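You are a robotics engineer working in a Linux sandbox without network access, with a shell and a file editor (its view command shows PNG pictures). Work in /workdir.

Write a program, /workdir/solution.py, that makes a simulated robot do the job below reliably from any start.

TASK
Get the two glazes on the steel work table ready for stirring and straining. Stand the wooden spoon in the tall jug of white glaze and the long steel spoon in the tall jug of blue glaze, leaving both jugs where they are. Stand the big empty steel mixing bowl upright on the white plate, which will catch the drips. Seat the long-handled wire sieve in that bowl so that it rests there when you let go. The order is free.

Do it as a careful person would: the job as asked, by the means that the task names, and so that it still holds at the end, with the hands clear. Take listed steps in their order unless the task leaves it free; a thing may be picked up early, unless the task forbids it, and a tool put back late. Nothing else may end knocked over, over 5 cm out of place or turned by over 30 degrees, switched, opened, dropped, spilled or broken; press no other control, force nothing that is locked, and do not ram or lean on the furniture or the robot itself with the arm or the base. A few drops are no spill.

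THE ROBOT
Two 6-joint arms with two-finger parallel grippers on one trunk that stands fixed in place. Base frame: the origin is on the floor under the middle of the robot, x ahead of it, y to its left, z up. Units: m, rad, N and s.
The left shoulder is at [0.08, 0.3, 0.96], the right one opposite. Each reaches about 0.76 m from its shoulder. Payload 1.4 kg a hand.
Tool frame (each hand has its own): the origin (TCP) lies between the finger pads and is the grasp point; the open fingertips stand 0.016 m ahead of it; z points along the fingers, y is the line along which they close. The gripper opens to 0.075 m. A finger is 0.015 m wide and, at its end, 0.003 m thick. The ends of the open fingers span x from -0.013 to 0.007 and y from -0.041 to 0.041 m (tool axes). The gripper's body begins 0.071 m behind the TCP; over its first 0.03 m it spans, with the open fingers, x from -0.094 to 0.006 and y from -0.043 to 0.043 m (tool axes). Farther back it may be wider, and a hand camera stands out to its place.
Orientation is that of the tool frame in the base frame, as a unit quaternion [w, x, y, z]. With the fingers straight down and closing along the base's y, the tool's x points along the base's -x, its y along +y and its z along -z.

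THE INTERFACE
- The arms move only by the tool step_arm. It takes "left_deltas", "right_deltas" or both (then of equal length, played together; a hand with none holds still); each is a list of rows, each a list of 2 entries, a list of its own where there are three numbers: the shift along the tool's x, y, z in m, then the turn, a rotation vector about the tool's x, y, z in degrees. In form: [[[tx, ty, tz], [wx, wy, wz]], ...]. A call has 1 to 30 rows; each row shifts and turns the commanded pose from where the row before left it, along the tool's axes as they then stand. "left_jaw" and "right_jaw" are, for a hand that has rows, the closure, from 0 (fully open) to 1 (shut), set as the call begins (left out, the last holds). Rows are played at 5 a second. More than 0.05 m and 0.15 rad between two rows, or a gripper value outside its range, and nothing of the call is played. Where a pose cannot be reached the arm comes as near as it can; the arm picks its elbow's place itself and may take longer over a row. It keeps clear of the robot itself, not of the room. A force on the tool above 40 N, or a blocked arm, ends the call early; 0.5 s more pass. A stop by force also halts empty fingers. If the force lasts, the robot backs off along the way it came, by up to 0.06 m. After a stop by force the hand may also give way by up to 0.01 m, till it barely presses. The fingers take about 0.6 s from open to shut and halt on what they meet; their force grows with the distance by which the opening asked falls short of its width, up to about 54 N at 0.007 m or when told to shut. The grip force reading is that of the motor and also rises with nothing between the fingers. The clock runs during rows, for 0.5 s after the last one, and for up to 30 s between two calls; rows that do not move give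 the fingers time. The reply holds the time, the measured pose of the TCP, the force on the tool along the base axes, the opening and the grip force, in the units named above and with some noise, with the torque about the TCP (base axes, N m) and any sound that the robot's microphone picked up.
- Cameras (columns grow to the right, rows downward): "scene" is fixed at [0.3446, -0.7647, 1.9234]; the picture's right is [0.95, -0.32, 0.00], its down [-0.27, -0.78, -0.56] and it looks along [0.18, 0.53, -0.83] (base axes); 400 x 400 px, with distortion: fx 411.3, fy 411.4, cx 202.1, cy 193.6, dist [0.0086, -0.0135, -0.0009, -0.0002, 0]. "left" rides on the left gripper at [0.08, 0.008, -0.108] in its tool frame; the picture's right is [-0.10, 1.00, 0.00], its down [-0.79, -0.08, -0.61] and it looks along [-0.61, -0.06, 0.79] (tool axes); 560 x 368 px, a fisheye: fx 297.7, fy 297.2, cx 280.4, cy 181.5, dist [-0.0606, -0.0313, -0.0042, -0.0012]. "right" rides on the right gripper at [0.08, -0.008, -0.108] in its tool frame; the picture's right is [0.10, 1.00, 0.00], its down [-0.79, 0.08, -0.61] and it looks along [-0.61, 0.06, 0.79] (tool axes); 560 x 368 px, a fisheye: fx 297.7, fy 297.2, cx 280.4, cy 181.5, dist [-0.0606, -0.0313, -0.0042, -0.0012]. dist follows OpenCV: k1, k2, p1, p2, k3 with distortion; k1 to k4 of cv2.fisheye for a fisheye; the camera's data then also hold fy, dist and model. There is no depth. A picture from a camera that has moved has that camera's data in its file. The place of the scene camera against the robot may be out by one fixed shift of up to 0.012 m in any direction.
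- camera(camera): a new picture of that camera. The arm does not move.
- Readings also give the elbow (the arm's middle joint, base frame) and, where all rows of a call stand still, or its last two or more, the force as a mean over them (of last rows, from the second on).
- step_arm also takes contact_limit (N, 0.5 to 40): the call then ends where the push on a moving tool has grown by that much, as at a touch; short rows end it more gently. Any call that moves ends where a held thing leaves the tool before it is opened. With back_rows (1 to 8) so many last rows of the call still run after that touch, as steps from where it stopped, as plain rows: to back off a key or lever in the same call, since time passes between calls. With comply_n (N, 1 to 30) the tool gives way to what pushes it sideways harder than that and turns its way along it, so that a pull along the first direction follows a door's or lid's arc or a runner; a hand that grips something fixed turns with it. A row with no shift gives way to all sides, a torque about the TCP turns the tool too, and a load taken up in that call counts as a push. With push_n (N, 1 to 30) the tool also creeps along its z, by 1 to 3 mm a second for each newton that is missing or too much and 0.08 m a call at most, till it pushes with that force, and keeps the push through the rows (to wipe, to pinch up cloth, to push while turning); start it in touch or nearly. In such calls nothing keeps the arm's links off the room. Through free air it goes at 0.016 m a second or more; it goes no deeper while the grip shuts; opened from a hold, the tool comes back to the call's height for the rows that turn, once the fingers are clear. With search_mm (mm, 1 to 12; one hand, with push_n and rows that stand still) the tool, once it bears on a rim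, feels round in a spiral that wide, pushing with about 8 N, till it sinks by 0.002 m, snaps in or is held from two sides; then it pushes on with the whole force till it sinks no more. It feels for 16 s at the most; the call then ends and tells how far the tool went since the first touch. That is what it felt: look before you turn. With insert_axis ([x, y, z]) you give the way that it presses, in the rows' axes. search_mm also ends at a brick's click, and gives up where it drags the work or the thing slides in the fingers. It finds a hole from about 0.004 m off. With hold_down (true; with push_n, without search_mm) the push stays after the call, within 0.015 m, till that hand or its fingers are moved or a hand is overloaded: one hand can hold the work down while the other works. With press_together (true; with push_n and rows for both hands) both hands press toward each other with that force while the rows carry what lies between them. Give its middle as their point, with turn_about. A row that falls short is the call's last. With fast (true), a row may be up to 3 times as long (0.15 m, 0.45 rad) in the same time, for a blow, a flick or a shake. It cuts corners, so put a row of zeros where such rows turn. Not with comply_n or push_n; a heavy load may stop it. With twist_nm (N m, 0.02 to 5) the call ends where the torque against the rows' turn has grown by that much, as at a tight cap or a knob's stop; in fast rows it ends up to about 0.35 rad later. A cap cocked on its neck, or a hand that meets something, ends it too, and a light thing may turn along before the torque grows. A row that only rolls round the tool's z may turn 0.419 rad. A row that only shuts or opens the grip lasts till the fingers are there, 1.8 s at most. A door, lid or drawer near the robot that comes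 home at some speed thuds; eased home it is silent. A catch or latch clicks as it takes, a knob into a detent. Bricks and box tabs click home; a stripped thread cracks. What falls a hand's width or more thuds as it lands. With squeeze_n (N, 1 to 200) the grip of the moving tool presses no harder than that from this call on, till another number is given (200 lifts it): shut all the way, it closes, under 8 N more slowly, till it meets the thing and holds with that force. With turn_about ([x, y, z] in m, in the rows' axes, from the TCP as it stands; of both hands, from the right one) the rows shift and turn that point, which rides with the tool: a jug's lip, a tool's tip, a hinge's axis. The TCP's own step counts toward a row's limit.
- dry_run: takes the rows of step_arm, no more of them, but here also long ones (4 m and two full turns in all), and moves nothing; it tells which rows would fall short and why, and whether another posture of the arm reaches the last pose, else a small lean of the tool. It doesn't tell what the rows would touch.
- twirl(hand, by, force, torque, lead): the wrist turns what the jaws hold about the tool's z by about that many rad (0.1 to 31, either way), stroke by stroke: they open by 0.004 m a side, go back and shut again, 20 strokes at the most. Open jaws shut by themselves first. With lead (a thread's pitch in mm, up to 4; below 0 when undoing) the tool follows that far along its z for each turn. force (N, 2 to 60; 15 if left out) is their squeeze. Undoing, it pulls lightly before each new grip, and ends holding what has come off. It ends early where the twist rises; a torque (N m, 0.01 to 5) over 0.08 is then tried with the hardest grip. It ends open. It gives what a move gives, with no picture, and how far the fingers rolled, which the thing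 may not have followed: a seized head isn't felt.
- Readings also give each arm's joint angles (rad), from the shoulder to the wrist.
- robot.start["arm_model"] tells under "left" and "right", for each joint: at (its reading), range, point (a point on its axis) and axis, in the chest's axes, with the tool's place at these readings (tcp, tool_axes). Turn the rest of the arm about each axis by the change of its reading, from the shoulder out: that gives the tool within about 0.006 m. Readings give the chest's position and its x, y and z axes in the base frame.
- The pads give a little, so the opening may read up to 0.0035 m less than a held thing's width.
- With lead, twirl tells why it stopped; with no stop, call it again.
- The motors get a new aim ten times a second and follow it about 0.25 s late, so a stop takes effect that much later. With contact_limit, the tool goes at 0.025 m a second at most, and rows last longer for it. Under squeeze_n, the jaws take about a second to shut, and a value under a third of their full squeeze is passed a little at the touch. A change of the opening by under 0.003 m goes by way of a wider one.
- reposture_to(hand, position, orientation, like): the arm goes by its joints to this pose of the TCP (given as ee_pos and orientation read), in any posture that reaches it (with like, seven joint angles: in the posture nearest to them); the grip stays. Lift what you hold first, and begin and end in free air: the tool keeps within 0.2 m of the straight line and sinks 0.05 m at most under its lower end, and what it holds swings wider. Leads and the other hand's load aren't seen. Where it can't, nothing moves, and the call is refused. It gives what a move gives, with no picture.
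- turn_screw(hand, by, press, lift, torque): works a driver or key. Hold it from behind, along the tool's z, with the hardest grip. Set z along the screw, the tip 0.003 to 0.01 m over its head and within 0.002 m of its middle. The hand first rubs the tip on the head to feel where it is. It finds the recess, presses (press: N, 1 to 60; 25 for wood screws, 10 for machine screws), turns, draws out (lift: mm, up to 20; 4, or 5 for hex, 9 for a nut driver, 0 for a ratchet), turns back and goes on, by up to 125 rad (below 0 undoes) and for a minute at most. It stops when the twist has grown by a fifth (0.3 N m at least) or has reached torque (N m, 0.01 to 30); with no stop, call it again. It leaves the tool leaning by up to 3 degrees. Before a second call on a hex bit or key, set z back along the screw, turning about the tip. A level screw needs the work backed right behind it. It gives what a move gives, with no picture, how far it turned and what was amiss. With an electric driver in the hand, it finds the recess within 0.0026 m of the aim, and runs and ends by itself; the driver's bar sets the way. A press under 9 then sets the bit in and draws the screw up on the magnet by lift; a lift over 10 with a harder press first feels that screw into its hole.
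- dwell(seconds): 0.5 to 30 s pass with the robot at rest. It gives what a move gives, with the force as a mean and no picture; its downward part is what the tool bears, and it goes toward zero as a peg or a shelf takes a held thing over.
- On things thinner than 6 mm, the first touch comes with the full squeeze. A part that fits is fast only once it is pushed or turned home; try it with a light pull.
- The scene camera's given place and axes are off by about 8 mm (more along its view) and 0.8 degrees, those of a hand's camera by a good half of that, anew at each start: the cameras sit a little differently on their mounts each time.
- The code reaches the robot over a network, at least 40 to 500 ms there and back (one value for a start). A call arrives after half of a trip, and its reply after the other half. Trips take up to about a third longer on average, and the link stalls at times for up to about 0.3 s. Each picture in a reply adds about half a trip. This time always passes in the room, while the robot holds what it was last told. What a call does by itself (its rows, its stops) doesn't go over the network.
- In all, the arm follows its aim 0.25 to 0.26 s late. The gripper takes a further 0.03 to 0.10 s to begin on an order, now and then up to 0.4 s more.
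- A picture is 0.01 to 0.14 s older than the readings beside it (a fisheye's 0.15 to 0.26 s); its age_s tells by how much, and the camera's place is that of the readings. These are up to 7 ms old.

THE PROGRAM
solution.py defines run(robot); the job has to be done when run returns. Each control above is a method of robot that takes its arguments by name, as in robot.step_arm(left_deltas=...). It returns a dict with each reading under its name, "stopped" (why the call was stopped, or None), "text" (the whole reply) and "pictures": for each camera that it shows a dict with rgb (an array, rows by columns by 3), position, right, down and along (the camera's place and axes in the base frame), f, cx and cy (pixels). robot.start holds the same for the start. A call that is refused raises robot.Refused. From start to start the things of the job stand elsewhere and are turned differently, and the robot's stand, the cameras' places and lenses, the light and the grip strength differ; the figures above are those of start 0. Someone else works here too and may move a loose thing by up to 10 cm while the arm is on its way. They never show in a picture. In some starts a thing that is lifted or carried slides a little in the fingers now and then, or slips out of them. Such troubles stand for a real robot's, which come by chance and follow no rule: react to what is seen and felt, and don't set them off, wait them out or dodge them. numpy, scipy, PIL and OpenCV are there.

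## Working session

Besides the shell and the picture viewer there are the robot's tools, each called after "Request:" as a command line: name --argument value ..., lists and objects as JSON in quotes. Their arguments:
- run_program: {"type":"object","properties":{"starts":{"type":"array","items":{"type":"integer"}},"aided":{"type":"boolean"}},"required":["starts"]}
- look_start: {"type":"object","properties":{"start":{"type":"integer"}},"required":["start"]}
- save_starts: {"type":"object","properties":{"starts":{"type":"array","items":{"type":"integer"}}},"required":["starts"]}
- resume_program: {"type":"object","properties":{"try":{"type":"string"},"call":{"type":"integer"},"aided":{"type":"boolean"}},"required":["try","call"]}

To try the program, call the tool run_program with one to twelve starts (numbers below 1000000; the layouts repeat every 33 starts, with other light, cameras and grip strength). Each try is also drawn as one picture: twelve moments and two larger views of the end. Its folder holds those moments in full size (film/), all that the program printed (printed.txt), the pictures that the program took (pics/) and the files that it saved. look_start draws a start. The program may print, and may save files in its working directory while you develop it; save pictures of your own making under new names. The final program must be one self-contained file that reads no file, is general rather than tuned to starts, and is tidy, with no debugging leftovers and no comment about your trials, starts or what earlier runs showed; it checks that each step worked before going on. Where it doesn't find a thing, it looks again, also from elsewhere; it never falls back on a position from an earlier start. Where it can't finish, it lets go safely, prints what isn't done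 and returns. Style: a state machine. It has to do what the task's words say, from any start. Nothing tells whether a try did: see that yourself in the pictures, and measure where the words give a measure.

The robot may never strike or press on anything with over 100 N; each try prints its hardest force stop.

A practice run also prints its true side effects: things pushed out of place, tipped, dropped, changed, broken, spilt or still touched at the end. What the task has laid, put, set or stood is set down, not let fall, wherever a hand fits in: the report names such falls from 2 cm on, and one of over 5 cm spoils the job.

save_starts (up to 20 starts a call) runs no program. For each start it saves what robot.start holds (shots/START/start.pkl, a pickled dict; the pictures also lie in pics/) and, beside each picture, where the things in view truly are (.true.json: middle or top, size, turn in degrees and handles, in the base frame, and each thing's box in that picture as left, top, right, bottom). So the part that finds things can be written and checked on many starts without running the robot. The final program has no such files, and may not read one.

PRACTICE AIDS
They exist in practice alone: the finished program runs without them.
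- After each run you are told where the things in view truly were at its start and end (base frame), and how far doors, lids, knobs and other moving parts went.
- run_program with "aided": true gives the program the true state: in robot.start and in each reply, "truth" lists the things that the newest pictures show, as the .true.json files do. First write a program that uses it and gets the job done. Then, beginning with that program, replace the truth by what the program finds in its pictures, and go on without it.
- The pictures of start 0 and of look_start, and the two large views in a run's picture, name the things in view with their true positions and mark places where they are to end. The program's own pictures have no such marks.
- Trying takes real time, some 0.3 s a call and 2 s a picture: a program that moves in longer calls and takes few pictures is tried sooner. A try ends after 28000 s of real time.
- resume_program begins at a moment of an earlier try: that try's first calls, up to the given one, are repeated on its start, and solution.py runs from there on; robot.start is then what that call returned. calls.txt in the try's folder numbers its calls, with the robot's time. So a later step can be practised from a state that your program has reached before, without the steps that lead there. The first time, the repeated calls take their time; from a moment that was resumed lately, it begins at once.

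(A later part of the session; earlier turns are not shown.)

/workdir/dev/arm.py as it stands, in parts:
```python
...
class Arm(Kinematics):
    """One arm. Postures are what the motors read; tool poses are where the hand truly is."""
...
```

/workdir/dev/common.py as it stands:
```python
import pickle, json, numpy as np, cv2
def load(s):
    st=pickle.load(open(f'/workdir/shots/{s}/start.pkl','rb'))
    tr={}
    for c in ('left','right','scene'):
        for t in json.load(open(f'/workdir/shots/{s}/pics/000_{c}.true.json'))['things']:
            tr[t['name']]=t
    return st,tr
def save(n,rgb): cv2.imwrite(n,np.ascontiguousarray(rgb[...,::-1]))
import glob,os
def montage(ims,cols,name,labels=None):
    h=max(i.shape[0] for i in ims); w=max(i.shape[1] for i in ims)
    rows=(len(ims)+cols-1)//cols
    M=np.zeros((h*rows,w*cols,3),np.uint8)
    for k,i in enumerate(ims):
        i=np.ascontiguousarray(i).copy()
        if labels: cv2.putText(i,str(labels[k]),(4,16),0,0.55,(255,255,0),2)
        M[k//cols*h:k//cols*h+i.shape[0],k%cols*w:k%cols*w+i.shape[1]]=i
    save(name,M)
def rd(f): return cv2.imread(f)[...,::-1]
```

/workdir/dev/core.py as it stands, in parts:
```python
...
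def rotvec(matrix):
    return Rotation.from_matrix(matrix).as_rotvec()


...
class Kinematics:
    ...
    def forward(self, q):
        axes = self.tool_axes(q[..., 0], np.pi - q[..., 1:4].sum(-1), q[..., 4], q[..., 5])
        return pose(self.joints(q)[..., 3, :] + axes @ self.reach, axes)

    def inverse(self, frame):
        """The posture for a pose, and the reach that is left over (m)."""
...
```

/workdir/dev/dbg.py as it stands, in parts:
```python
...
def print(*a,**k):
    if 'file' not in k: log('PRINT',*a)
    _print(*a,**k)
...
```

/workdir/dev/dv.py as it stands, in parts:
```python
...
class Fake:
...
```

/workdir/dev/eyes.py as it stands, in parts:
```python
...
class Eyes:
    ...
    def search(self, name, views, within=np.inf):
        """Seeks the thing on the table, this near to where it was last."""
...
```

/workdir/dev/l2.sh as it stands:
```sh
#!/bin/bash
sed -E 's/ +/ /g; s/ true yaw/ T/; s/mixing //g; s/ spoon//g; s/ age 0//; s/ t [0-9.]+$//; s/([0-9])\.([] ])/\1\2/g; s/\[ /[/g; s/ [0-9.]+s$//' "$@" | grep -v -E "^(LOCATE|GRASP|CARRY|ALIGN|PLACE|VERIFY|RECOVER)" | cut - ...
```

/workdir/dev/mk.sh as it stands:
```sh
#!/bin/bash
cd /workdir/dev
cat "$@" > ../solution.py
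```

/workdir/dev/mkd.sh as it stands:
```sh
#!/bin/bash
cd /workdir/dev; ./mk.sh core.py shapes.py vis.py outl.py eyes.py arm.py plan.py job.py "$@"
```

Request:
run_program --starts '[38,60,65,37]' --aided true

```text
start 38: the program ran to its end; ended at 495 s after 258 calls; force stops 0; side effects: none; picture: runs/014_start38/film.png
truly, at the start (base frame, m): wooden spoon middle [0.51, -0.43, 0.908], turned 90.0 degrees; white glaze jug middle [0.532, -0.201, 1.002], turned -75.0 degrees; serving spoon middle [0.57, -0.45, 0.911], turned 90.0 degrees; blue glaze jug middle [0.542, -0.068, 1.0], turned 16.0 degrees; steel mixing bowl middle [0.7, -0.45, 0.962], turned 90.0 degrees; plate top [0.565, 0.16, 0.905], turned 90.0 degrees; sieve middle [0.572, 0.506, 0.946], turned 178.0 degrees; white plate middle [0.565, 0.16, 0.913], turned 90.0 degrees; teal gel colour middle [0.528, -0.647, 0.956], turned 85.0 degrees; lid middle [0.528, -0.647, 1.008], turned 85.0 degrees; egg yellow gel colour middle [0.54, -0.699, 0.956], turned 100.0 degrees; white gel colour middle [0.528, -0.751, 0.956], turned 115.0 degrees; lid middle [0.54, -0.699, 1.008], turned 100.0 degrees; lid middle [0.528, -0.751, 1.008], turned 115.0 degrees; red rubber spatula middle [0.584, -0.867, 1.02], turned 101.0 degrees
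truly, at the end (base frame, m): wooden spoon middle [0.493, -0.219, 1.049], turned -5.0 degrees; white glaze jug middle [0.532, -0.201, 1.002], turned -75.0 degrees; griddle stand middle [-1.015, -0.272, 0.325], turned 90.0 degrees; serving spoon middle [0.563, -0.1, 1.033], turned 137.0 degrees; blue glaze jug middle [0.542, -0.068, 1.0], turned 16.0 degrees; steel mixing bowl middle [0.566, 0.17, 0.967], turned 130.0 degrees; plate top [0.565, 0.16, 0.905], turned 90.0 degrees; sieve middle [0.504, 0.217, 0.99], turned 142.0 degrees; lid middle [0.528, -0.647, 1.008], turned 85.0 degrees; lid middle [0.54, -0.699, 1.008], turned 100.0 degrees; lid middle [0.528, -0.751, 1.008], turned 115.0 degrees; teal gel colour middle [0.528, -0.647, 0.956], turned 85.0 degrees; egg yellow gel colour middle [0.54, -0.699, 0.956], turned 100.0 degrees; white gel colour middle [0.528, -0.751, 0.956], turned 115.0 degrees; red rubber spatula middle [0.584, -0.867, 1.02], turned 101.0 degrees
CARRY: stopped in row 11 (right hand): the held thing left the tool; the commanded pose is now the measured one

start 60: the program ran to its end; ended at 643 s after 277 calls; force stops 0; side effects: none; picture: runs/014_start60/film.png
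truly, at the start (base frame, m): wooden spoon middle [0.41, -0.48, 0.908], turned 90.0 degrees; white glaze jug middle [0.432, -0.251, 1.002], turned -75.0 degrees; griddle stand middle [-1.115, -0.322, 0.325], turned 90.0 degrees; serving spoon middle [0.667, -0.401, 0.911], turned -3.0 degrees; blue glaze jug middle [0.442, -0.118, 1.0], turned 16.0 degrees; steel mixing bowl middle [0.66, -0.531, 0.962], turned -3.0 degrees; plate top [0.465, 0.11, 0.905], turned 90.0 degrees; sieve middle [0.48, 0.44, 0.946], turned -180.0 degrees; teal gel colour middle [0.428, -0.697, 0.956], turned 85.0 degrees; white plate middle [0.465, 0.11, 0.913], turned 90.0 degrees; lid middle [0.428, -0.697, 1.008], turned 85.0 degrees; egg yellow gel colour middle [0.44, -0.749, 0.956], turned 100.0 degrees; white gel colour middle [0.428, -0.801, 0.956], turned 115.0 degrees; lid middle [0.44, -0.749, 1.008], turned 100.0 degrees; lid middle [0.428, -0.801, 1.008], turned 115.0 degrees; red rubber spatula middle [0.484, -0.917, 1.02], turned 101.0 degrees
truly, at the end (base frame, m): wooden spoon middle [0.46, -0.264, 1.038], turned 173.0 degrees; white glaze jug middle [0.432, -0.251, 1.002], turned -75.0 degrees; griddle stand middle [-1.115, -0.322, 0.325], turned 90.0 degrees; serving spoon middle [0.427, -0.125, 1.031], turned 6.0 degrees; blue glaze jug middle [0.442, -0.118, 1.0], turned 16.0 degrees; steel mixing bowl middle [0.467, 0.103, 0.967], turned 56.0 degrees; plate top [0.465, 0.11, 0.905], turned 90.0 degrees; sieve middle [0.42, 0.162, 0.99], turned 133.0 degrees; lid middle [0.428, -0.697, 1.008], turned 85.0 degrees; lid middle [0.44, -0.749, 1.008], turned 100.0 degrees; lid middle [0.428, -0.801, 1.008], turned 115.0 degrees; teal gel colour middle [0.428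, -0.697, 0.956], turned 85.0 degrees; egg yellow gel colour middle [0.44, -0.749, 0.956], turned 100.0 degrees; white gel colour middle [0.428, -0.801, 0.956], turned 115.0 degrees; red rubber spatula middle [0.484, -0.917, 1.02], turned 101.0 degrees; gold cake board middle [0.515, 0.74, 0.901], turned 90.0 degrees
truly, parts that move: glucose pump slides from 0 (shut) to 22 (open) mm: -0 at the start, -0 to -0 on the way, -0 at the end

start 65: the program ran to its end; ended at 776 s after 413 calls; force stops 0; side effects: sieve on the floor; picture: runs/014_start65/film.png
truly, at the start (base frame, m): wooden spoon middle [0.41, -0.28, 0.908], turned 90.0 degrees; white glaze jug middle [0.432, -0.051, 1.002], turned -75.0 degrees; griddle stand middle [-1.115, -0.122, 0.325], turned 90.0 degrees; serving spoon middle [0.649, -0.202, 0.911], turned 2.0 degrees; blue glaze jug middle [0.442, 0.082, 1.0], turned 16.0 degrees; steel mixing bowl middle [0.654, -0.332, 0.962], turned 2.0 degrees; plate top [0.465, 0.31, 0.905], turned 90.0 degrees; sieve middle [0.48, 0.64, 0.946], turned -180.0 degrees; teal gel colour middle [0.428, -0.497, 0.956], turned 85.0 degrees; egg yellow gel colour middle [0.44, -0.549, 0.956], turned 100.0 degrees; lid middle [0.428, -0.497, 1.008], turned 85.0 degrees; white gel colour middle [0.428, -0.601, 0.956], turned 115.0 degrees; lid middle [0.44, -0.549, 1.008], turned 100.0 degrees; lid middle [0.428, -0.601, 1.008], turned 115.0 degrees; white plate middle [0.465, 0.31, 0.913], turned 90.0 degrees; utensil crock middle [0.49, -0.74, 0.98], turned 90.0 degrees
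truly, at the end (base frame, m): wooden spoon middle [0.397, -0.08, 1.047], turned 12.0 degrees; white glaze jug middle [0.432, -0.051, 1.002], turned -75.0 degrees; griddle stand middle [-1.115, -0.122, 0.325], turned 90.0 degrees; serving spoon middle [0.429, 0.067, 1.032], turned 43.0 degrees; blue glaze jug middle [0.442, 0.082, 1.0], turned 16.0 degrees; steel mixing bowl middle [0.468, 0.311, 0.967], turned 70.0 degrees; sieve middle [0.255, 0.458, 0.029], turned -11.0 degrees; lid middle [0.428, -0.601, 1.008], turned 115.0 degrees; lid middle [0.44, -0.549, 1.008], turned 100.0 degrees; lid middle [0.428, -0.497, 1.008], turned 85.0 degrees; red rubber spatula middle [0.484, -0.717, 1.02], turned 101.0 degrees; white gel colour middle [0.428, -0.601, 0.956], turned 115.0 degrees; white rubber spatula middle [0.497, -0.763, 1.02], turned 99.0 degrees; egg yellow gel colour middle [0.44, -0.549, 0.956], turned 100.0 degrees; teal gel colour middle [0.428, -0.497, 0.956], turned 85.0 degrees; utensil crock middle [0.49, -0.74, 0.98], turned 90.0 degrees
truly, parts that move: blender key slides from 0 (shut) to 2 (open) mm: -0 at the start, -0 to -0 on the way, -0 at the end
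GRASP: the fingers have not shut on the steel spoon
ALIGN: no free way for the arm
APPROACH: no way to take hold of the sieve
APPROACH: no way to take hold of the sieve
APPROACH: no way to take hold of the sieve
APPROACH: no way to take hold of the sieve
APPROACH: no way to take hold of the sieve
APPROACH: no way to take hold of the sieve
APPROACH: no way to take hold of the sieve
Not done: the sieve is not seen in the mixing bowl.

start 37: the program ran to its end; ended at 567 s after 297 calls; force stops 0; side effects: none; picture: runs/014_start37/film.png
truly, at the start (base frame, m): wooden spoon middle [0.46, -0.43, 0.908], turned 90.0 degrees; white glaze jug middle [0.482, -0.201, 1.002], turned -75.0 degrees; griddle stand middle [-1.065, -0.272, 0.325], turned 90.0 degrees; serving spoon middle [0.52, -0.45, 0.911], turned 90.0 degrees; blue glaze jug middle [0.492, -0.068, 1.0], turned 16.0 degrees; steel mixing bowl middle [0.65, -0.45, 0.962], turned 90.0 degrees; plate top [0.515, 0.16, 0.905], turned 90.0 degrees; sieve middle [0.514, 0.494, 0.946], turned 85.0 degrees; white plate middle [0.515, 0.16, 0.913], turned 90.0 degrees; teal gel colour middle [0.478, -0.647, 0.956], turned 85.0 degrees; large sponge crumb middle [0.492, 0.012, 0.904], turned 110.0 degrees; lid middle [0.478, -0.647, 1.008], turned 85.0 degrees; egg yellow gel colour middle [0.49, -0.699, 0.956], turned 100.0 degrees; lid middle [0.49, -0.699, 1.008], turned 100.0 degrees; white gel colour middle [0.478, -0.751, 0.956], turned 115.0 degrees; lid middle [0.478, -0.751, 1.008], turned 115.0 degrees
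truly, at the end (base frame, m): wooden spoon middle [0.441, -0.217, 1.05], turned 10.0 degrees; white glaze jug middle [0.482, -0.201, 1.002], turned -75.0 degrees; griddle stand middle [-1.065, -0.272, 0.325], turned 90.0 degrees; serving spoon middle [0.479, -0.073, 1.03], turned 26.0 degrees; blue glaze jug middle [0.492, -0.067, 1.0], turned 16.0 degrees; steel mixing bowl middle [0.521, 0.166, 0.967], turned 131.0 degrees; plate top [0.515, 0.16, 0.905], turned 90.0 degrees; sieve middle [0.471, 0.23, 0.991], turned 135.0 degrees; lid middle [0.478, -0.647, 1.008], turned 85.0 degrees; lid middle [0.49, -0.699, 1.008], turned 100.0 degrees; lid middle [0.478, -0.751, 1.008], turned 115.0 degrees; teal gel colour middle [0.478, -0.647, 0.956], turned 85.0 degrees; egg yellow gel colour middle [0.49, -0.699, 0.956], turned 100.0 degrees; white gel colour middle [0.478, -0.751, 0.956], turned 115.0 degrees; red rubber spatula middle [0.534, -0.867, 1.02], turned 101.0 degrees
```

```bash
cd /workdir/dev; ./l2.sh ../runs/014_start65/log.txt | sed -n 1,110p | cut -c1-160
```

```text
SURVEY None call 0
 calibrated right [1.1 -2.6 -1.6 0.8]
 calibrated left [1.5 -0.5 -1.7 2.8]
 search bowl True 0.80 at [0.648 -0.333 0.9 ] yaw -0 tilt 0 ERR [-6 -1 1] T 2 tilt 0
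 search blue jug True 0.49 at [0.457 0.091 0.9 ] yaw 15 tilt 0 ERR [-3 4 0] T 16 tilt 0
 search plate True 0.97 at [0.454 0.311 0.9 ] yaw -1 tilt 0 ERR [-11 1 0] T 90 tilt 0 age 43
 search sieve True 0.65 at [0.533 0.635 0.9 ] yaw 180 tilt 0 ERR [-8 -5 1] h [-8 -5 0] T -180 tilt 0
 search white jug True 0.46 at [0.434 -0.069 0.9 ] yaw -77 tilt 0 ERR [-2 -0 -0] T -75 tilt 0
 search wooden True 0.81 at [0.401 -0.28 0.9 ] yaw 90 tilt 0 ERR [-9 0 0] h [-9 0 0] T 90 tilt 0
 search steel True 0.91 at [0.643 -0.203 0.9 ] yaw 3 tilt 0 ERR [-6 -1 -1] h [-5 -1 0] T 2 tilt 0
 aligned scene [0 -1 4] [-0.2 0.3 -0.8]
 aligned right [0 -0 0] [1.8 -2.1 -0.1]
 aligned left [0 0 0] [-0 -0.3 -0.1]
 bottles [0.423 -0.603] [0.422 -0.498] [0.435 -0.55 ]
APPROACH bowl call 48
 plan right direct [-0.06 0.105 0.108] [0.8 0.34 -0.49] [5 16 87 14 16 -23]
 recheck bowl [92 122 92 122 89 123] 0.75 at [0.65 -0.333 0.9 ] yaw -0 tilt 0 ERR [-4 -1 1] T 2 tilt 0
 !!MOVED bowl [0.654, -0.332, 0.962] 2.0 0 -> [0.65, -0.334, 0.966] 2.0 5 calls 57 58
 grip 0.0 -> 0.015 call 58
 over change inf [60 49 35 37 28 -31]
 held bowl 0.54 shift [1 7 1] turn [2 -1 -4] open 0.015 at [0.435 0.291 1.019] yaw 68 tilt 8 ERR [-8 3 3] T 70 tilt 10
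 recheck plate [104 86 105 86 104 87] 1.22 at [0.458 0.308 0.9 ] yaw -1 tilt 0 ERR [-7 -2 0] T 90 tilt 0
 over change 0.07 [60 50 31 40 28 -31]
 grip 0.05 -> 0.0496 call 68
 search bowl True 0.80 at [0.458 0.312 0.905] yaw 1 tilt 0 ERR [-10 1 1] T 70 tilt 0
APPROACH wooden call 82
 plan right direct [-0.101 0 0.018] [-0.17 -0 -0.98] [-16 16 86 73 -8 74]
 recheck wooden [84 110 83 110 70 102] 0.76 at [0.406 -0.28 0.9 ] yaw 92 tilt 0 ERR [-4 0 0] h [-2 0 0] T 90 tilt 0
 !!MOVED wooden [0.41, -0.28, 0.908] 90.0 0 -> [0.404, -0.28, 0.908] 92.0 3 calls 90 91
 grip 0.0 -> 0.0112 call 91
 over change inf [50 -15 133 -56 -34 -16]
 held wooden 0.29 shift [2 1 -2] turn [1 -2 0] open 0.0112 at [0.343 -0.162 1.346] yaw 41 tilt 131 ERR [-4 -1 2] h [-2 -1 3] T 39 tilt 135
 recheck white jug [38 96 38 96 22 64] 0.40 at [0.435 -0.073 0.9 ] yaw -77 tilt 0 ERR [-1 -4 -0] T -75 tilt 0
 over change 0.11 [49 -17 132 -50 -33 -14]
 held wooden 0.29 shift [0 -0 -2] turn [1 -1 0] open 0.0112 at [0.341 -0.16 1.336] yaw 42 tilt 130 ERR [-3 -2 3] h [-2 -2 2] T 40 tilt 132
 recheck white jug [39 96 39 96 22 64] 0.40 at [0.435 -0.073 0.9 ] yaw -77 tilt 0 ERR [-1 -4 -0] T -75 tilt 0
 over change 0.04 [48 -18 132 -48 -32 -14]
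 grip 0.036 -> 0.0364 call 106
 standing wooden 0.86 at [0.397 -0.088 1.045] yaw 11 tilt 93 ERR [-2 -0 -2] h [-1 -1 -2] T 12 tilt 108
APPROACH steel call 119
 plan right TURN [-0.076 0 0.019] [0.34 0 -0.94] [10 47 39 72 -1 7]
 recheck steel [115 151 114 145 119 158] 0.76 at [0.639 -0.203 0.9 ] yaw 2 tilt 0 ERR [-10 -1 -1] h [-9 0 0] T 2 tilt 0
 grip 0.0 -> 0.016 call 130
TURN steel call 130
 grip 0.036 -> 0.036 call 133
 search steel True 0.99 at [0.56 -0.272 0.9 ] yaw 62 tilt 0 ERR [-5 1 -1] h [-5 2 0] T 63 tilt 0
APPROACH steel call 146
 plan right direct [-0.096 0 0.019] [0.09 -0 -1 ] [-15 36 59 81 6 104]
 !!MOVED steel [0.565, -0.273, 0.911] 63.0 0 -> [0.58, -0.295, 0.911] 56.0 14 calls 147 148
 !!MOVED steel [0.58, -0.295, 0.911] 56.0 14 -> [0.586, -0.301, 0.911] 52.0 7 calls 148 149
 !!MOVED steel [0.586, -0.301, 0.911] 52.0 7 -> [0.591, -0.306, 0.911] 52.0 15 calls 149 150
 recheck steel [54 137 67 141 61 138] 0.39 at [0.564 -0.28 0.9 ] yaw 62 tilt 0 ERR [-27 26 -1] h [-21 23 -1] T 52 tilt 15
 !!MOVED steel [0.591, -0.306, 0.911] 52.0 15 -> [0.611, -0.333, 0.911] 42.0 14 calls 150 151
 grip 0.0 -> 0.0 call 156
PRINT GRASP: the fingers have not shut on the steel
 grip 0.036 -> 0.0357 call 157
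 search steel True 0.97 at [0.61 -0.332 0.9 ] yaw 41 tilt 0 ERR [-1 1 -1] h [-1 2 -1] T 42 tilt 14
APPROACH steel call 171
 plan right TURN [-0.051 0 0.02 ] [0.34 -0.05 -0.94] [-8 48 37 77 14 -48]
 recheck steel [112 147 114 150 110 141] 0.77 at [0.61 -0.33 0.9 ] yaw 41 tilt 0 ERR [-1 3 -1] h [-1 4 -1] T 42 tilt 14
 !!MOVED steel [0.611, -0.333, 0.911] 42.0 14 -> [0.606, -0.325, 0.911] 38.0 12 calls 181 182
 grip 0.0 -> 0.0133 call 182
TURN steel call 182
 grip 0.036 -> 0.036 call 184
 search steel True 0.93 at [0.563 -0.258 0.9 ] yaw 68 tilt 0 ERR [-6 -0 -1] h [-6 0 -1] T 67 tilt 14
APPROACH steel call 197
 plan right direct [-0.096 0 0.019] [0.09 -0 -1 ] [-13 40 52 84 6 99]
 recheck steel [109 137 111 137 96 139] 0.79 at [0.564 -0.259 0.9 ] yaw 69 tilt 0 ERR [-5 -1 -1] h [-4 -1 -1] T 67 tilt 14
 !!MOVED steel [0.569, -0.258, 0.911] 67.0 14 -> [0.563, -0.255, 0.911] 67.0 11 calls 205 206
 grip 0.0 -> 0.0163 call 206
 over change inf [51 2 107 -27 -16 -2]
 held steel 0.64 shift [1 0 1] turn [-0 -0 -0] open 0.0163 at [0.412 0.038 1.319] yaw 47 tilt 128 ERR [-7 -5 10] h [-5 -4 10] T 46 tilt 133
 recheck blue jug [46 110 46 108 43 107] 0.42 at [0.452 0.089 0.9 ] yaw 15 tilt 0 ERR [-8 2 0] T 16 tilt 0
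 over change 0.02 [51 1 107 -26 -16 -2]
 grip 0.036 -> 0.036 call 218
 standing steel 0.64 at [0.414 0.051 1.037] yaw 36 tilt 80 ERR [-9 -8 7] h [-5 -3 8] T 43 tilt 111
APPROACH sieve call 232
 plan left direct [0.165 0 0.062] [-0.72 -0 -0.69] [57 21 76 54 -36 45]
 recheck sieve [52 117 52 122 53 118] 0.44 at [0.535 0.638 0.9 ] yaw 179 tilt 0 ERR [-6 -1 1] h [-6 -0 0] T -180 tilt 0
 !!MOVED sieve [0.48, 0.64, 0.946] -180.0 0 -> [0.48, 0.64, 0.946] 180.0 0 calls 240 241
 grip 0.0 -> 0.0255 call 241
 over change inf [19 -13 88 87 -13 35]
 held sieve 0.28 shift [-12 1 15] turn [0 14 1] open 0.0255 at [0.355 0.328 1.106] yaw 172 tilt 28 ERR [18 1 5] h [17 3 -4] T 174 tilt 25
 recheck bowl [80 154 80 150 80 154] 0.52 at [0.455 0.311 0.905] yaw 1 tilt 0 ERR [-13 -0 1] T 70 tilt 0
PRINT ALIGN: no free way for the arm
 !!MOVED sieve [0.276, 0.314, 1.145] 174.0 25 -> [0.213, 0.402, 1.081] -169.0 46 calls 246 247
 !!MOVED sieve [0.213, 0.402, 1.081] -169.0 46 -> [0.204, 0.422, 0.859] 179.0 15 calls 247 248
 grip 0.06 -> 0.0595 call 248
 !!MOVED sieve [0.204, 0.422, 0.859] 179.0 15 -> [0.204, 0.416, 0.855] 177.0 2 calls 248 249
 search sieve False 0.22 at [0.672 0.709 0.9 ] yaw -113 tilt 0 ERR [445 237 92] h [510 132 94] T 177 tilt 2
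 search sieve True 0.34 at [0.771 0.414 0.9 ] yaw 54 tilt 0 ERR [607 47 92] h [778 129 94] T 177 tilt 2
APPROACH sieve call 285
PRINT APPROACH: no way to take hold of the sieve
 grip 0.06 -> 0.0598 call 286
 search sieve False 0.31 at [0.763 0.411 0.9 ] yaw 50 tilt 0 ERR [603 42 93] h [780 120 94] T 177 tilt 1
 search sieve True 0.34 at [0.76 0.077 0.9 ] yaw 48 tilt 0 ERR [605 -294 93] h [786 -220 95] T 177 tilt 1
APPROACH sieve call 323
PRINT APPROACH: no way to take hold of the sieve
 grip 0.06 -> 0.0605 call 324
 search sieve True 0.34 at [0.753 0.079 0.9 ] yaw 51 tilt 0 ERR [598 -290 93] h [774 -213 95] T 177 tilt 1
APPROACH sieve call 337
PRINT APPROACH: no way to take hold of the sieve
 grip 0.06 -> 0.0598 call 338
 !!MOVED sieve [0.193, 0.416, 0.854] 177.0 1 -> [0.255, 0.458, 0.029] -11.0 174 calls 345 346
 STOP 346 None [('heard', 'thud')]
 search sieve True 0.34 at [0.753 0.078 0.9 ] yaw 51 tilt 0 ERR [536 -333 918] h [501 -230 959] T -11 tilt 174
APPROACH sieve call 351
PRINT APPROACH: no way to take hold of the sieve
 grip 0.06 -> 0.0605 call 352
 search sieve True 0.33 at [0.752 0.079 0.9 ] yaw 50 tilt 0 ERR [536 -332 918] h [501 -229 959] T -11 tilt 174
```

View /workdir/runs/014_start65/film.png

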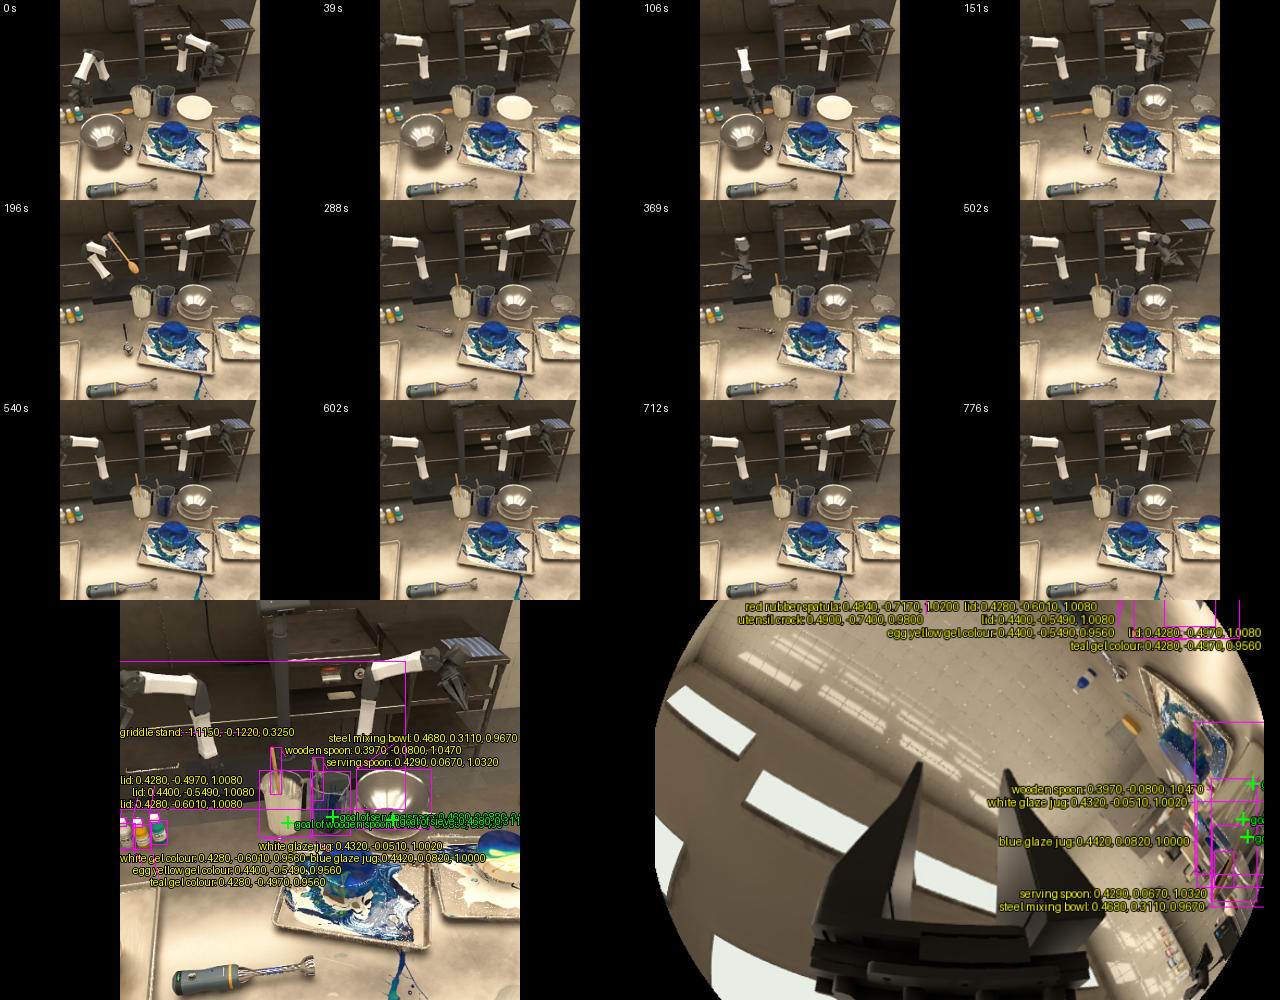

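```bash
cd /workdir/dev; for s in 38 60 37; do echo == $s; ./l2.sh ../runs/014_start$s/log.txt | grep -v -E "^ (grip 0.0[1-9]|calibrated|bottles)" | sed -n '9,200p' | sed -E 's/at \[[^]]*\] yaw [-0-9]+ tilt [0-9]+ //; s/ h \[[^]]*\]//' | cut -c1-130; done; sed -n 240,250p ../runs/014_start65/calls.txt
```

```text
== 38
 aligned scene [0 -1 2] [-0.3 -1.4 0.3]
 aligned right [-1 -0 -0] [0.8 -0 -0.2]
 aligned left [1 0 1] [-1.3 -1.1 0.5]
APPROACH bowl call 48
 plan right direct [-0.093 0.078 0.108] [0.61 0.53 -0.6 ] [-17 36 48 59 45 -57]
 recheck bowl [124 116 124 116 123 116] 1.07 ERR [-6 -1 1] T 90 tilt 0
 !!MOVED bowl [0.7, -0.45, 0.962] 90.0 0 -> [0.695, -0.451, 0.965] 89.0 4 calls 55 56
 grip 0.0 -> 0.0124 call 56
 over change inf [46 38 47 45 25 -31]
 held bowl 0.60 shift [5 9 -4] turn [-1 0 9] open 0.006 ERR [-7 -13 7] T 123 tilt 6
 recheck plate [64 63 64 63 61 62] 1.01 ERR [-14 -10 0] T 90 tilt 0
 over change 0.14 [47 38 47 43 24 -39]
 held bowl 0.58 shift [1 2 1] turn [-0 2 -1] open 0.006 ERR [-7 -17 4] T 127 tilt 3
 recheck plate [72 68 72 67 69 66] 1.07 ERR [-14 -10 0] T 90 tilt 0
 over change 0.06 [46 37 49 40 26 -38]
 search bowl True 0.72 ERR [-7 -10 1] T 130 tilt 0
APPROACH wooden call 84
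 plan right direct [-0.101 0 0.021] [-0.26 -0.1 -0.96] [-29 47 38 82 -8 63]
 recheck wooden [42 47 42 47 41 50] 0.90 ERR [-3 0 0] T 90 tilt 0
 !!MOVED wooden [0.51, -0.43, 0.908] 90.0 0 -> [0.499, -0.43, 0.908] 92.0 5 calls 93 94
 grip 0.0 -> 0.011 call 94
 over change inf [16 -9 131 -59 -10 -5]
 held wooden 0.30 shift [1 -1 -1] turn [-1 0 0] open 0.011 ERR [7 3 -3] T 10 tilt 137
 recheck white jug [55 90 55 90 38 97] 0.61 ERR [-4 -2 -0] T -75 tilt 0
 over change 0.02 [16 -8 131 -59 -11 -5]
 standing wooden 0.91 ERR [-0 -2 -5] T -5 tilt 106
APPROACH steel call 119
 plan right TURN [-0.001 0 0.023] [0.17 -0.25 -0.95] [-17 47 38 82 16 -103]
 recheck steel [68 67 66 64 79 104] 1.01 ERR [-1 1 -1] T 90 tilt 0
 grip 0.0 -> 0.0086 call 128
TURN steel call 128
 search steel True 0.99 ERR [-2 2 -1] T 61 tilt 3
APPROACH steel call 143
 plan right direct [-0.086 0 0.02 ] [0.26 -0 -0.97] [-33 54 29 96 17 90]
 recheck steel [79 83 79 83 70 85] 0.95 ERR [-1 2 -1] T 61 tilt 3
 !!MOVED steel [0.562, -0.413, 0.911] 61.0 3 -> [0.555, -0.408, 0.911] 61.0 0 calls 151 152
 grip 0.0 -> 0.0158 call 152
 STOP 153 stopped in row 11 (right hand): the held thing left the tool; the comm 
PRINT CARRY: stopped in row 11 (right hand): the held thing left the tool; the commanded pose is now the measured one
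 search steel True 1.02 ERR [-3 1 -1] T 63 tilt 17
APPROACH steel call 168
 plan right direct [-0.086 0 0.02 ] [0.26 -0 -0.97] [-33 57 25 99 17 88]
 recheck steel [91 86 91 86 88 89] 1.06 ERR [-2 -1 -1] T 63 tilt 17
 grip 0.0 -> 0.0152 call 178
 over change inf [25 3 91 5 1 2]
 held steel 0.27 shift [1 -5 -16] turn [0 5 -1] open 0.002 ERR [-12 -11 -6] T 14 tilt 94
 recheck blue jug [38 102 38 102 38 153] 0.38 ERR [-5 -4 0] T 16 tilt 0
 over change 0.17 [25 2 96 -4 0 3]
 held steel 0.25 shift [-1 -2 -5] turn [0 1 -0] open 0.002 ERR [-13 -15 -6] T 16 tilt 93
 recheck blue jug [40 101 40 101 40 150] 0.39 ERR [-5 -4 0] T 16 tilt 0
 over change 0.02 [26 3 96 -6 0 3]
 standing steel 0.60 ERR [-16 13 -7] T 137 tilt 77
APPROACH sieve call 207
 plan left direct [0.165 0 0.062] [-0.72 -0 -0.69] [32 12 91 34 -23 29]
 recheck sieve [53 123 55 128 46 124] 0.43 ERR [-3 1 1] T 178 tilt 0
 grip 0.0 -> 0.0252 call 216
 over change inf [-3 11 64 84 -12 39]
 held sieve 0.53 shift [-2 -2 -2] turn [-2 1 0] open 0.0252 ERR [0 -4 2] T 147 tilt 16
 recheck bowl [91 148 90 147 90 151] 0.61 ERR [-7 -12 1] T 130 tilt 0
 over change 0.04 [-2 12 64 84 -15 40]
 search bowl True 0.63 ERR [-7 -10 1] T 130 tilt 0
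 seated 0.63 ERR [-7 -8 6] T 142 tilt 24
REVIEW sieve call 240
 search bowl False 0.11 ERR [177 73 -4] T 130 tilt 0
 standing wooden 0.83 ERR [-1 -2 -4] T -5 tilt 106
 standing steel 0.54 ERR [-15 11 -7] T 137 tilt 77
 search bowl True 0.64 ERR [-8 -6 1] T 130 tilt 0
 seated 0.70 ERR [-5 -3 -1] T 142 tilt 24
FINISH sieve call 256
END 258 495.4 {'bowl': 1, 'wooden': 1, 'steel': 3, 'sieve': 1} cpu 50
== 60
 aligned scene [-0 -1 14] [1.1 1.2 -1.2]
 aligned right [-0 -1 0] [0.9 -0.1 -0.2]
 aligned left [0 -0 0] [0.3 -0.8 0 ]
APPROACH bowl call 48
 plan right direct [-0.121 0 0.108] [0.2 -0.26 -0.94] [-17 41 34 87 -13 -106]
 recheck bowl [93 127 93 127 84 126] 0.73 ERR [-2 4 1] T -3 tilt 0
 !!MOVED bowl [0.66, -0.531, 0.962] -3.0 0 -> [0.659, -0.52, 0.967] 1.0 6 calls 56 57
 grip 0.0 -> 0.0156 call 57
 over change inf [55 27 55 85 -17 -88]
 held bowl 0.31 shift [-6 -2 -4] turn [7 -0 -1] open 0.0156 ERR [-3 2 7] T 56 tilt 21
 recheck plate [152 110 152 110 151 111] 1.38 ERR [-8 -2 0] T 90 tilt 0
 over change 0.21 [51 31 49 91 -15 -100]
 held bowl 0.41 shift [-1 -5 -6] turn [-1 2 -1] open 0.0156 ERR [-3 3 10] T 64 tilt 14
 recheck plate [142 105 142 105 142 106] 1.35 ERR [-7 -2 0] T 90 tilt 0
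 over change 0.05 [50 30 52 89 -13 -100]
 search bowl True 0.74 ERR [-5 -3 1] T 57 tilt 0
APPROACH wooden call 84
 plan right direct [-0.101 0 0.018] [-0.17 -0 -0.98] [-40 38 53 82 -9 51]
 recheck wooden [46 77 49 82 43 75] 0.59 ERR [-4 1 0] T 90 tilt 0
 !!MOVED wooden [0.41, -0.48, 0.908] 90.0 0 -> [0.404, -0.48, 0.908] 92.0 2 calls 93 94
 grip 0.0 -> 0.0112 call 94
 over change inf [28 -34 142 -45 -41 -16]
 held wooden 0.39 shift [-19 -1 1] turn [-1 -2 -1] open 0.0112 ERR [-5 -4 4] T 18 tilt 137
 recheck white jug [12 63 14 62 14 58] 0.20 ERR [-11 -4 -0] T -75 tilt 0
 over change 0.05 [28 -32 143 -46 -42 -13]
 standing wooden 0.80 ERR [-7 -2 6] T 173 tilt 65
APPROACH steel call 128
 plan right TURN [-0.076 0 0.019] [0.5 0 -0.87] [-10 42 51 57 2 -5]
 recheck steel [88 155 90 149 79 141] 0.57 ERR [-10 1 -1] T -3 tilt 0
 grip 0.0 -> 0.0157 call 140
TURN steel call 140
 search steel True 0.97 ERR [-6 3 -1] T 44 tilt 0
APPROACH steel call 155
 plan right direct [-0.096 0 0.019] [0.09 -0 -1 ] [-36 42 48 88 3 103]
 recheck steel [96 112 96 112 93 113] 0.85 ERR [-6 -4 -1] T 44 tilt 0
 grip 0.0 -> 0.0165 call 167
 over change inf [36 -26 127 -18 -23 -1]
 held steel 0.63 shift [-4 -2 -2] turn [-0 1 2] open 0.0164 ERR [-6 -5 2] T 28 tilt 135
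 recheck blue jug [24 75 32 91 25 72] 0.32 ERR [-8 -2 0] T 16 tilt 0
 over change 0.05 [36 -24 128 -21 -24 -3]
 standing steel 0.42 ERR [-8 -3 5] T 6 tilt 113
 search steel False 0.54 ERR [-62 -108 -120] T 6 tilt 113
 standing steel 0.44 ERR [-17 -5 8] T 6 tilt 113
 search steel False 0.59 ERR [-70 -243 -120] T 6 tilt 113
 standing steel 0.55 ERR [19 -41 8] T 6 tilt 113
APPROACH sieve call 226
 plan left direct [0.165 0 0.062] [-0.72 -0 -0.69] [33 -14 117 33 -24 28]
 recheck sieve [53 134 53 135 41 138] 0.39 ERR [-4 -2 1] T -180 tilt 0
 !!MOVED sieve [0.48, 0.44, 0.946] -180.0 0 -> [0.48, 0.436, 0.946] -179.0 0 calls 234 235
 grip 0.0 -> 0.0255 call 235
 over change inf [-10 -4 81 83 -16 42]
 held sieve 0.52 shift [-7 -1 -7] turn [0 2 1] open 0.0255 ERR [-3 -4 5] T 135 tilt 22
 recheck bowl [112 161 112 160 110 161] 0.70 ERR [-0 -6 1] T 57 tilt 0
 over change 0.08 [-8 -7 85 79 -17 43]
 !!MOVED bowl [0.465, 0.106, 0.97] 56.0 3 -> [0.467, 0.103, 0.967] 56.0 0 calls 245 246
 search bowl True 0.73 ERR [-6 -4 1] T 56 tilt 0
 seated 0.67 ERR [-8 -1 8] T 133 tilt 24
REVIEW sieve call 259
 search bowl False 0.09 ERR [157 106 -4] T 56 tilt 0
 standing wooden 0.77 ERR [-10 -2 8] T 173 tilt 65
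 standing steel 0.57 ERR [-10 0 5] T 6 tilt 113
 search bowl True 0.74 ERR [-3 -6 1] T 56 tilt 0
 seated 0.73 ERR [-3 -5 6] T 133 tilt 24
FINISH sieve call 275
END 277 642.6 {'bowl': 1, 'wooden': 1, 'steel': 3, 'sieve': 1} cpu 52
== 37
 aligned scene [0 -0 5] [0.3 0.9 -0.8]
 aligned right [-0 -1 0] [0.9 -0 -0.2]
 aligned left [-0 -0 -0] [-0.6 -3.1 0.1]
APPROACH bowl call 48
 plan right direct [-0.105 0.06 0.108] [0.3 0.12 -0.94] [-20 31 50 82 13 102]
 recheck bowl [103 128 103 128 103 128] 0.81 ERR [-3 -1 1] T 90 tilt 0
 !!MOVED bowl [0.65, -0.45, 0.962] 90.0 0 -> [0.643, -0.46, 0.965] 83.0 3 calls 56 57
 grip 0.0 -> 0.0153 call 57
 over change inf [43 43 30 89 11 109]
 held bowl 0.39 shift [-7 1 4] turn [22 9 7] open 0.0061 ERR [-16 13 2] T 136 tilt 3
 recheck plate [115 105 115 106 113 105] 1.09 ERR [-7 3 0] T 90 tilt 0
 over change 0.34 [44 30 49 70 2 96]
 held bowl 0.34 shift [3 -2 -5] turn [-1 11 -2] open 0.0057 ERR [-27 20 14] T 146 tilt 11
 recheck plate [125 115 125 115 125 117] 1.08 ERR [-8 3 0] T 90 tilt 0
 over change 0.15 [46 28 54 67 -6 101]
 held bowl 0.32 shift [2 2 -9] turn [1 3 0] open 0.0057 ERR [-31 25 17] T 140 tilt 14
 recheck plate [126 116 126 116 126 118] 1.08 ERR [-8 3 0] T 90 tilt 0
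 over change 0.20 [48 24 65 56 -13 101]
 search bowl True 0.62 ERR [-10 7 -5] T 132 tilt 7
APPROACH bowl call 89
 plan left direct [-0.114 0.041 0.108] [0.2 -0.07 -0.98] [-9 13 70 83 -3 -80]
 recheck bowl [69 126 69 126 54 125] 0.55 ERR [-9 6 -5] T 132 tilt 7
 grip 0.0 -> 0.0084 call 99
 over change inf [-7 5 80 82 -4 -79]
 held bowl 0.42 shift [0 5 6] turn [-9 4 -0] open 0.0067 ERR [-0 -2 4] T 132 tilt 9
 recheck plate [111 81 112 81 110 80] 1.38 ERR [-8 2 0] T 90 tilt 0
 over change 0.17 [-6 -1 87 72 -4 -73]
 held bowl 0.43 shift [1 3 -4] turn [-2 1 2] open 0.0067 ERR [-7 -3 2] T 127 tilt 18
 recheck plate [123 87 123 87 122 87] 1.41 ERR [-8 2 0] T 90 tilt 0
 over change 0.06 [-6 -2 89 69 -4 -75]
 search bowl True 0.84 ERR [-7 2 1] T 130 tilt 0
APPROACH wooden call 124
 plan right direct [-0.101 0 0.018] [-0.17 -0 -0.98] [-32 41 47 84 -8 59]
 !!MOVED wooden [0.46, -0.43, 0.908] 90.0 0 -> [0.445, -0.457, 0.908] 90.0 0 calls 124 125
 recheck wooden [32 52 35 57 36 59] 0.62 ERR [-1 29 0] T 90 tilt 0
 grip 0.0 -> 0.0111 call 133
 over change inf [26 -22 136 -50 -29 -11]
 held wooden 0.30 shift [-41 -1 5] turn [-1 -0 -0] open 0.0109 ERR [-4 -4 5] T 20 tilt 137
 recheck white jug [26 64 25 52 25 62] 0.40 ERR [-10 -1 -0] T -75 tilt 0
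 over change 0.12 [28 -19 141 -57 -31 -11]
 held wooden 0.31 shift [-2 -0 -1] turn [-1 -0 0] open 0.0109 ERR [-7 -5 4] T 21 tilt 136
 recheck white jug [26 64 25 52 25 62] 0.40 ERR [-10 -1 -0] T -75 tilt 0
 over change 0.02 [28 -18 140 -57 -32 -11]
 standing wooden 0.79 ERR [-8 -4 5] T 10 tilt 104
APPROACH steel call 160
 plan right TURN [-0.026 0 0.019] [0 -0.05 -1 ] [-17 43 45 87 2 -104]
 recheck steel [54 114 44 67 45 68] 0.47 ERR [-3 4 -1] T 90 tilt 0
 !!MOVED steel [0.52, -0.45, 0.911] 90.0 0 -> [0.514, -0.45, 0.911] 89.0 5 calls 167 168
 grip 0.0 -> 0.0109 call 168
TURN steel call 168
 search steel True 0.79 ERR [-8 4 -1] T 59 tilt 3
APPROACH steel call 183
 plan right direct [-0.096 0 0.018] [0 -0 -1] [-33 37 57 85 1 91]
 recheck steel [61 108 67 108 55 107] 0.57 ERR [-5 4 -1] T 59 tilt 3
 !!MOVED steel [0.51, -0.419, 0.911] 59.0 3 -> [0.503, -0.414, 0.911] 57.0 0 calls 193 194
 grip 0.0 -> 0.0164 call 194
 over change inf [29 -10 121 -34 -4 1]
 held steel 0.33 shift [-1 -1 1] turn [1 -1 -2] open 0.0164 ERR [-8 -9 -6] T 26 tilt 141
 recheck blue jug [29 76 19 26 17 39] 0.38 ERR [-2 -6 0] T 16 tilt 0
 over change 0.04 [29 -10 121 -32 -3 3]
 standing steel 0.53 ERR [-2 0 -6] T 26 tilt 115
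APPROACH sieve call 219
 plan left TURN [0.18 0 0.061] [0.24 -0.33 -0.91] [39 52 24 79 -4 -51]
 recheck sieve [57 99 51 95 49 101] 0.58 ERR [-4 -1 1] T 85 tilt 0
TURN sieve call 227
 search sieve True 0.66 ERR [-9 0 1] T 158 tilt 0
APPROACH sieve call 243
 plan left direct [0.165 0 0.062] [-0.72 -0 -0.69] [47 9 91 57 -43 59]
 recheck sieve [63 130 62 130 46 136] 0.48 ERR [-7 1 1] T 158 tilt 0
 grip 0.0 -> 0.0256 call 252
 over change inf [-0 2 75 84 -16 37]
 held sieve 0.51 shift [-10 -3 1] turn [3 13 2] open 0.0254 ERR [-2 -10 3] T 148 tilt 22
 recheck bowl [110 147 110 147 107 148] 0.75 ERR [-4 -1 1] T 130 tilt 0
 over change 0.27 [11 -1 82 76 -30 52]
 held sieve 0.53 shift [-1 -1 0] turn [-0 -0 1] open 0.0254 ERR [-4 -9 3] T 140 tilt 26
 recheck bowl [115 146 115 146 112 146] 0.79 ERR [-4 0 1] T 130 tilt 0
 over change 0.01 [11 -1 81 76 -30 52]
 !!MOVED bowl [0.519, 0.169, 0.97] 132.0 3 -> [0.521, 0.166, 0.967] 131.0 0 calls 265 266
 search bowl True 0.79 ERR [-7 3 1] T 131 tilt 0
 seated 0.72 ERR [-9 3 6] T 135 tilt 25
REVIEW sieve call 279
 search bowl False 0.08 ERR [159 82 -4] T 131 tilt 0
 standing wooden 0.77 ERR [-7 -4 5] T 10 tilt 104
 standing steel 0.64 ERR [3 1 -4] T 26 tilt 115
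 search bowl True 0.68 ERR [-5 -4 1] T 131 tilt 0
 seated 0.65 ERR [-6 -4 5] T 135 tilt 25
FINISH sieve call 295
END 297 567.2 {'bowl': 2, 'wooden': 1, 'steel': 2, 'sieve': 2} cpu 57
240 468.6 s step_arm
241 470.5 s step_arm
242 473.3 s step_arm
243 477.1 s step_arm
244 477.1 s camera
245 477.2 s camera
246 477.3 s camera
247 481.1 s step_arm
248 482.9 s step_arm
249 484.2 s step_arm
250 489.8 s step_arm
```

```bash
cd /workdir/dev; cat > probe_dry.py <<'E'


import pickle
def run(robot):
    rng=np.random.default_rng(1); out=[]
    for hand in ('left','right'):
        a=Arm(robot,hand); sg=np.sign(a.base[1])
        for k in range(150):
            while True:
                q=rng.uniform(a.low+0.03,a.high-0.03); q[0]=rng.uniform(-1.2,1.2); q[1]=rng.uniform(-1.5,0.3); q[2]=rng.uniform(0.5,2.78)
                F=a.forward(q)
                if F[2,3]>0.95 and F[0,3]>0.05 and abs(a.inverse(F)[0]-q).max()<1e-6: break
            path=a.forward(np.linspace(a.inverse(a.home)[0],q,21)); path[0]=a.home
            m=np.linalg.inv(path[:-1])@path[1:]
            rows=np.stack([m[:,:3,3],np.degrees(rotvec(m[:,:3,:3]))],1).round(6).tolist()
            try: r=robot.dry_run(**{hand+'_deltas':rows}); t=r['text']
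            except robot.Refused as e: t='REFUSED '+str(e)
            out.append((hand,q,t))
    pickle.dump(out,open('dry.pkl','wb'))
E
./mk.sh core.py shapes.py vis.py arm.py probe_dry.py; echo ok
```

```text
ok
```

Request:
run_program --starts '[0]' --aided true

```text
start 0: the program ran to its end; ended at 25 s after 300 calls; force stops 0; side effects: none; picture: runs/015_start0/film.png
truly, at the start (base frame, m): wooden spoon middle [0.46, -0.43, 0.908], turned 90.0 degrees; white glaze jug middle [0.482, -0.201, 1.002], turned -75.0 degrees; serving spoon middle [0.52, -0.45, 0.911], turned 90.0 degrees; blue glaze jug middle [0.492, -0.068, 1.0], turned 16.0 degrees; steel mixing bowl middle [0.65, -0.45, 0.962], turned 90.0 degrees; plate top [0.515, 0.16, 0.905], turned 90.0 degrees; sieve middle [0.479, 0.481, 0.946], turned 95.0 degrees; white plate middle [0.515, 0.16, 0.913], turned 90.0 degrees; teal gel colour middle [0.478, -0.647, 0.956], turned 85.0 degrees; large sponge crumb middle [0.492, 0.012, 0.904], turned 110.0 degrees; lid middle [0.478, -0.647, 1.008], turned 85.0 degrees; egg yellow gel colour middle [0.49, -0.699, 0.956], turned 100.0 degrees; lid middle [0.49, -0.699, 1.008], turned 100.0 degrees; white gel colour middle [0.478, -0.751, 0.956], turned 115.0 degrees
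truly, at the end (base frame, m): wooden spoon middle [0.46, -0.43, 0.908], turned 90.0 degrees; white glaze jug middle [0.482, -0.201, 1.002], turned -75.0 degrees; serving spoon middle [0.52, -0.45, 0.911], turned 90.0 degrees; blue glaze jug middle [0.492, -0.068, 1.0], turned 16.0 degrees; steel mixing bowl middle [0.65, -0.45, 0.962], turned 90.0 degrees; plate top [0.515, 0.16, 0.905], turned 90.0 degrees; sieve middle [0.479, 0.481, 0.946], turned 95.0 degrees; white plate middle [0.515, 0.16, 0.913], turned 90.0 degrees; teal gel colour middle [0.478, -0.647, 0.956], turned 85.0 degrees; large sponge crumb middle [0.492, 0.012, 0.904], turned 110.0 degrees; lid middle [0.478, -0.647, 1.008], turned 85.0 degrees; egg yellow gel colour middle [0.49, -0.699, 0.956], turned 100.0 degrees; lid middle [0.49, -0.699, 1.008], turned 100.0 degrees; white gel colour middle [0.478, -0.751, 0.956], turned 115.0 degrees
```

```bash
cd /workdir/dev; ./mkd.sh dbg.py; cat > t5.py <<'E'
from dv import *
import re
D=pickle.load(open('../runs/015_start0/dry.pkl','rb')); st,_=load(0); A={h:Arm(Fake(st),h) for h in('left','right')}
c=collections.Counter(re.sub(r'[-0-9.]+','N',t)[:230] for _,_,t in D)
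for k,v in c.most_common(8): print(v,k)
bad=[d for d in D if 'short' in d[2] and re.search(r'row',d[2])]
print(len(bad))
for h,q,t in bad[:0]: print(h,np.degrees(q).round(),A[h].forward(q)[:3,3],t[:300])
E
python3 t5.py
```

```text
293 every row is in reach
1 left hand would fall short: row N (row N: the arm would meet the robot's body; short by N m and N rad; no clear posture reaches the last pose from here; it does with the tool turned by [N, N, N] rad about the base axes)
1 left hand would fall short: row N, N, N, N, N, N, N, N, N (row N: the arm would meet the robot's body; short by N m and N rad; no clear posture reaches the last pose from here)
1 right hand would fall short: row N, N, N, N (row N: the arm would meet the robot's body; short by N m and N rad; no clear posture reaches the last pose from here; it does with the tool turned by [N, N, N] rad about the base axes)
1 right hand would fall short: row N (row N: the arm would meet the robot's body; short by N m and N rad; no clear posture reaches the last pose from here)
1 right hand would fall short: row N, N (row N: the arm would meet the robot's body; short by N m and N rad; no clear posture reaches the last pose from here; it does with the tool turned by [N, N, N] rad about the base axes)
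1 right hand would fall short: row N, N, N, N, N, N, N, N (row N: the arm would meet the robot's body; short by N m and N rad; no clear posture reaches the last pose from here; it does with the tool turned by [N, N, N] rad about the
1 right hand would fall short: row N, N, N, N, N, N, N (row N: the arm would meet the robot's body; short by N m and N rad; no clear posture reaches the last pose from here; it does with the tool turned by [N, N, N] rad about the ba
7
```

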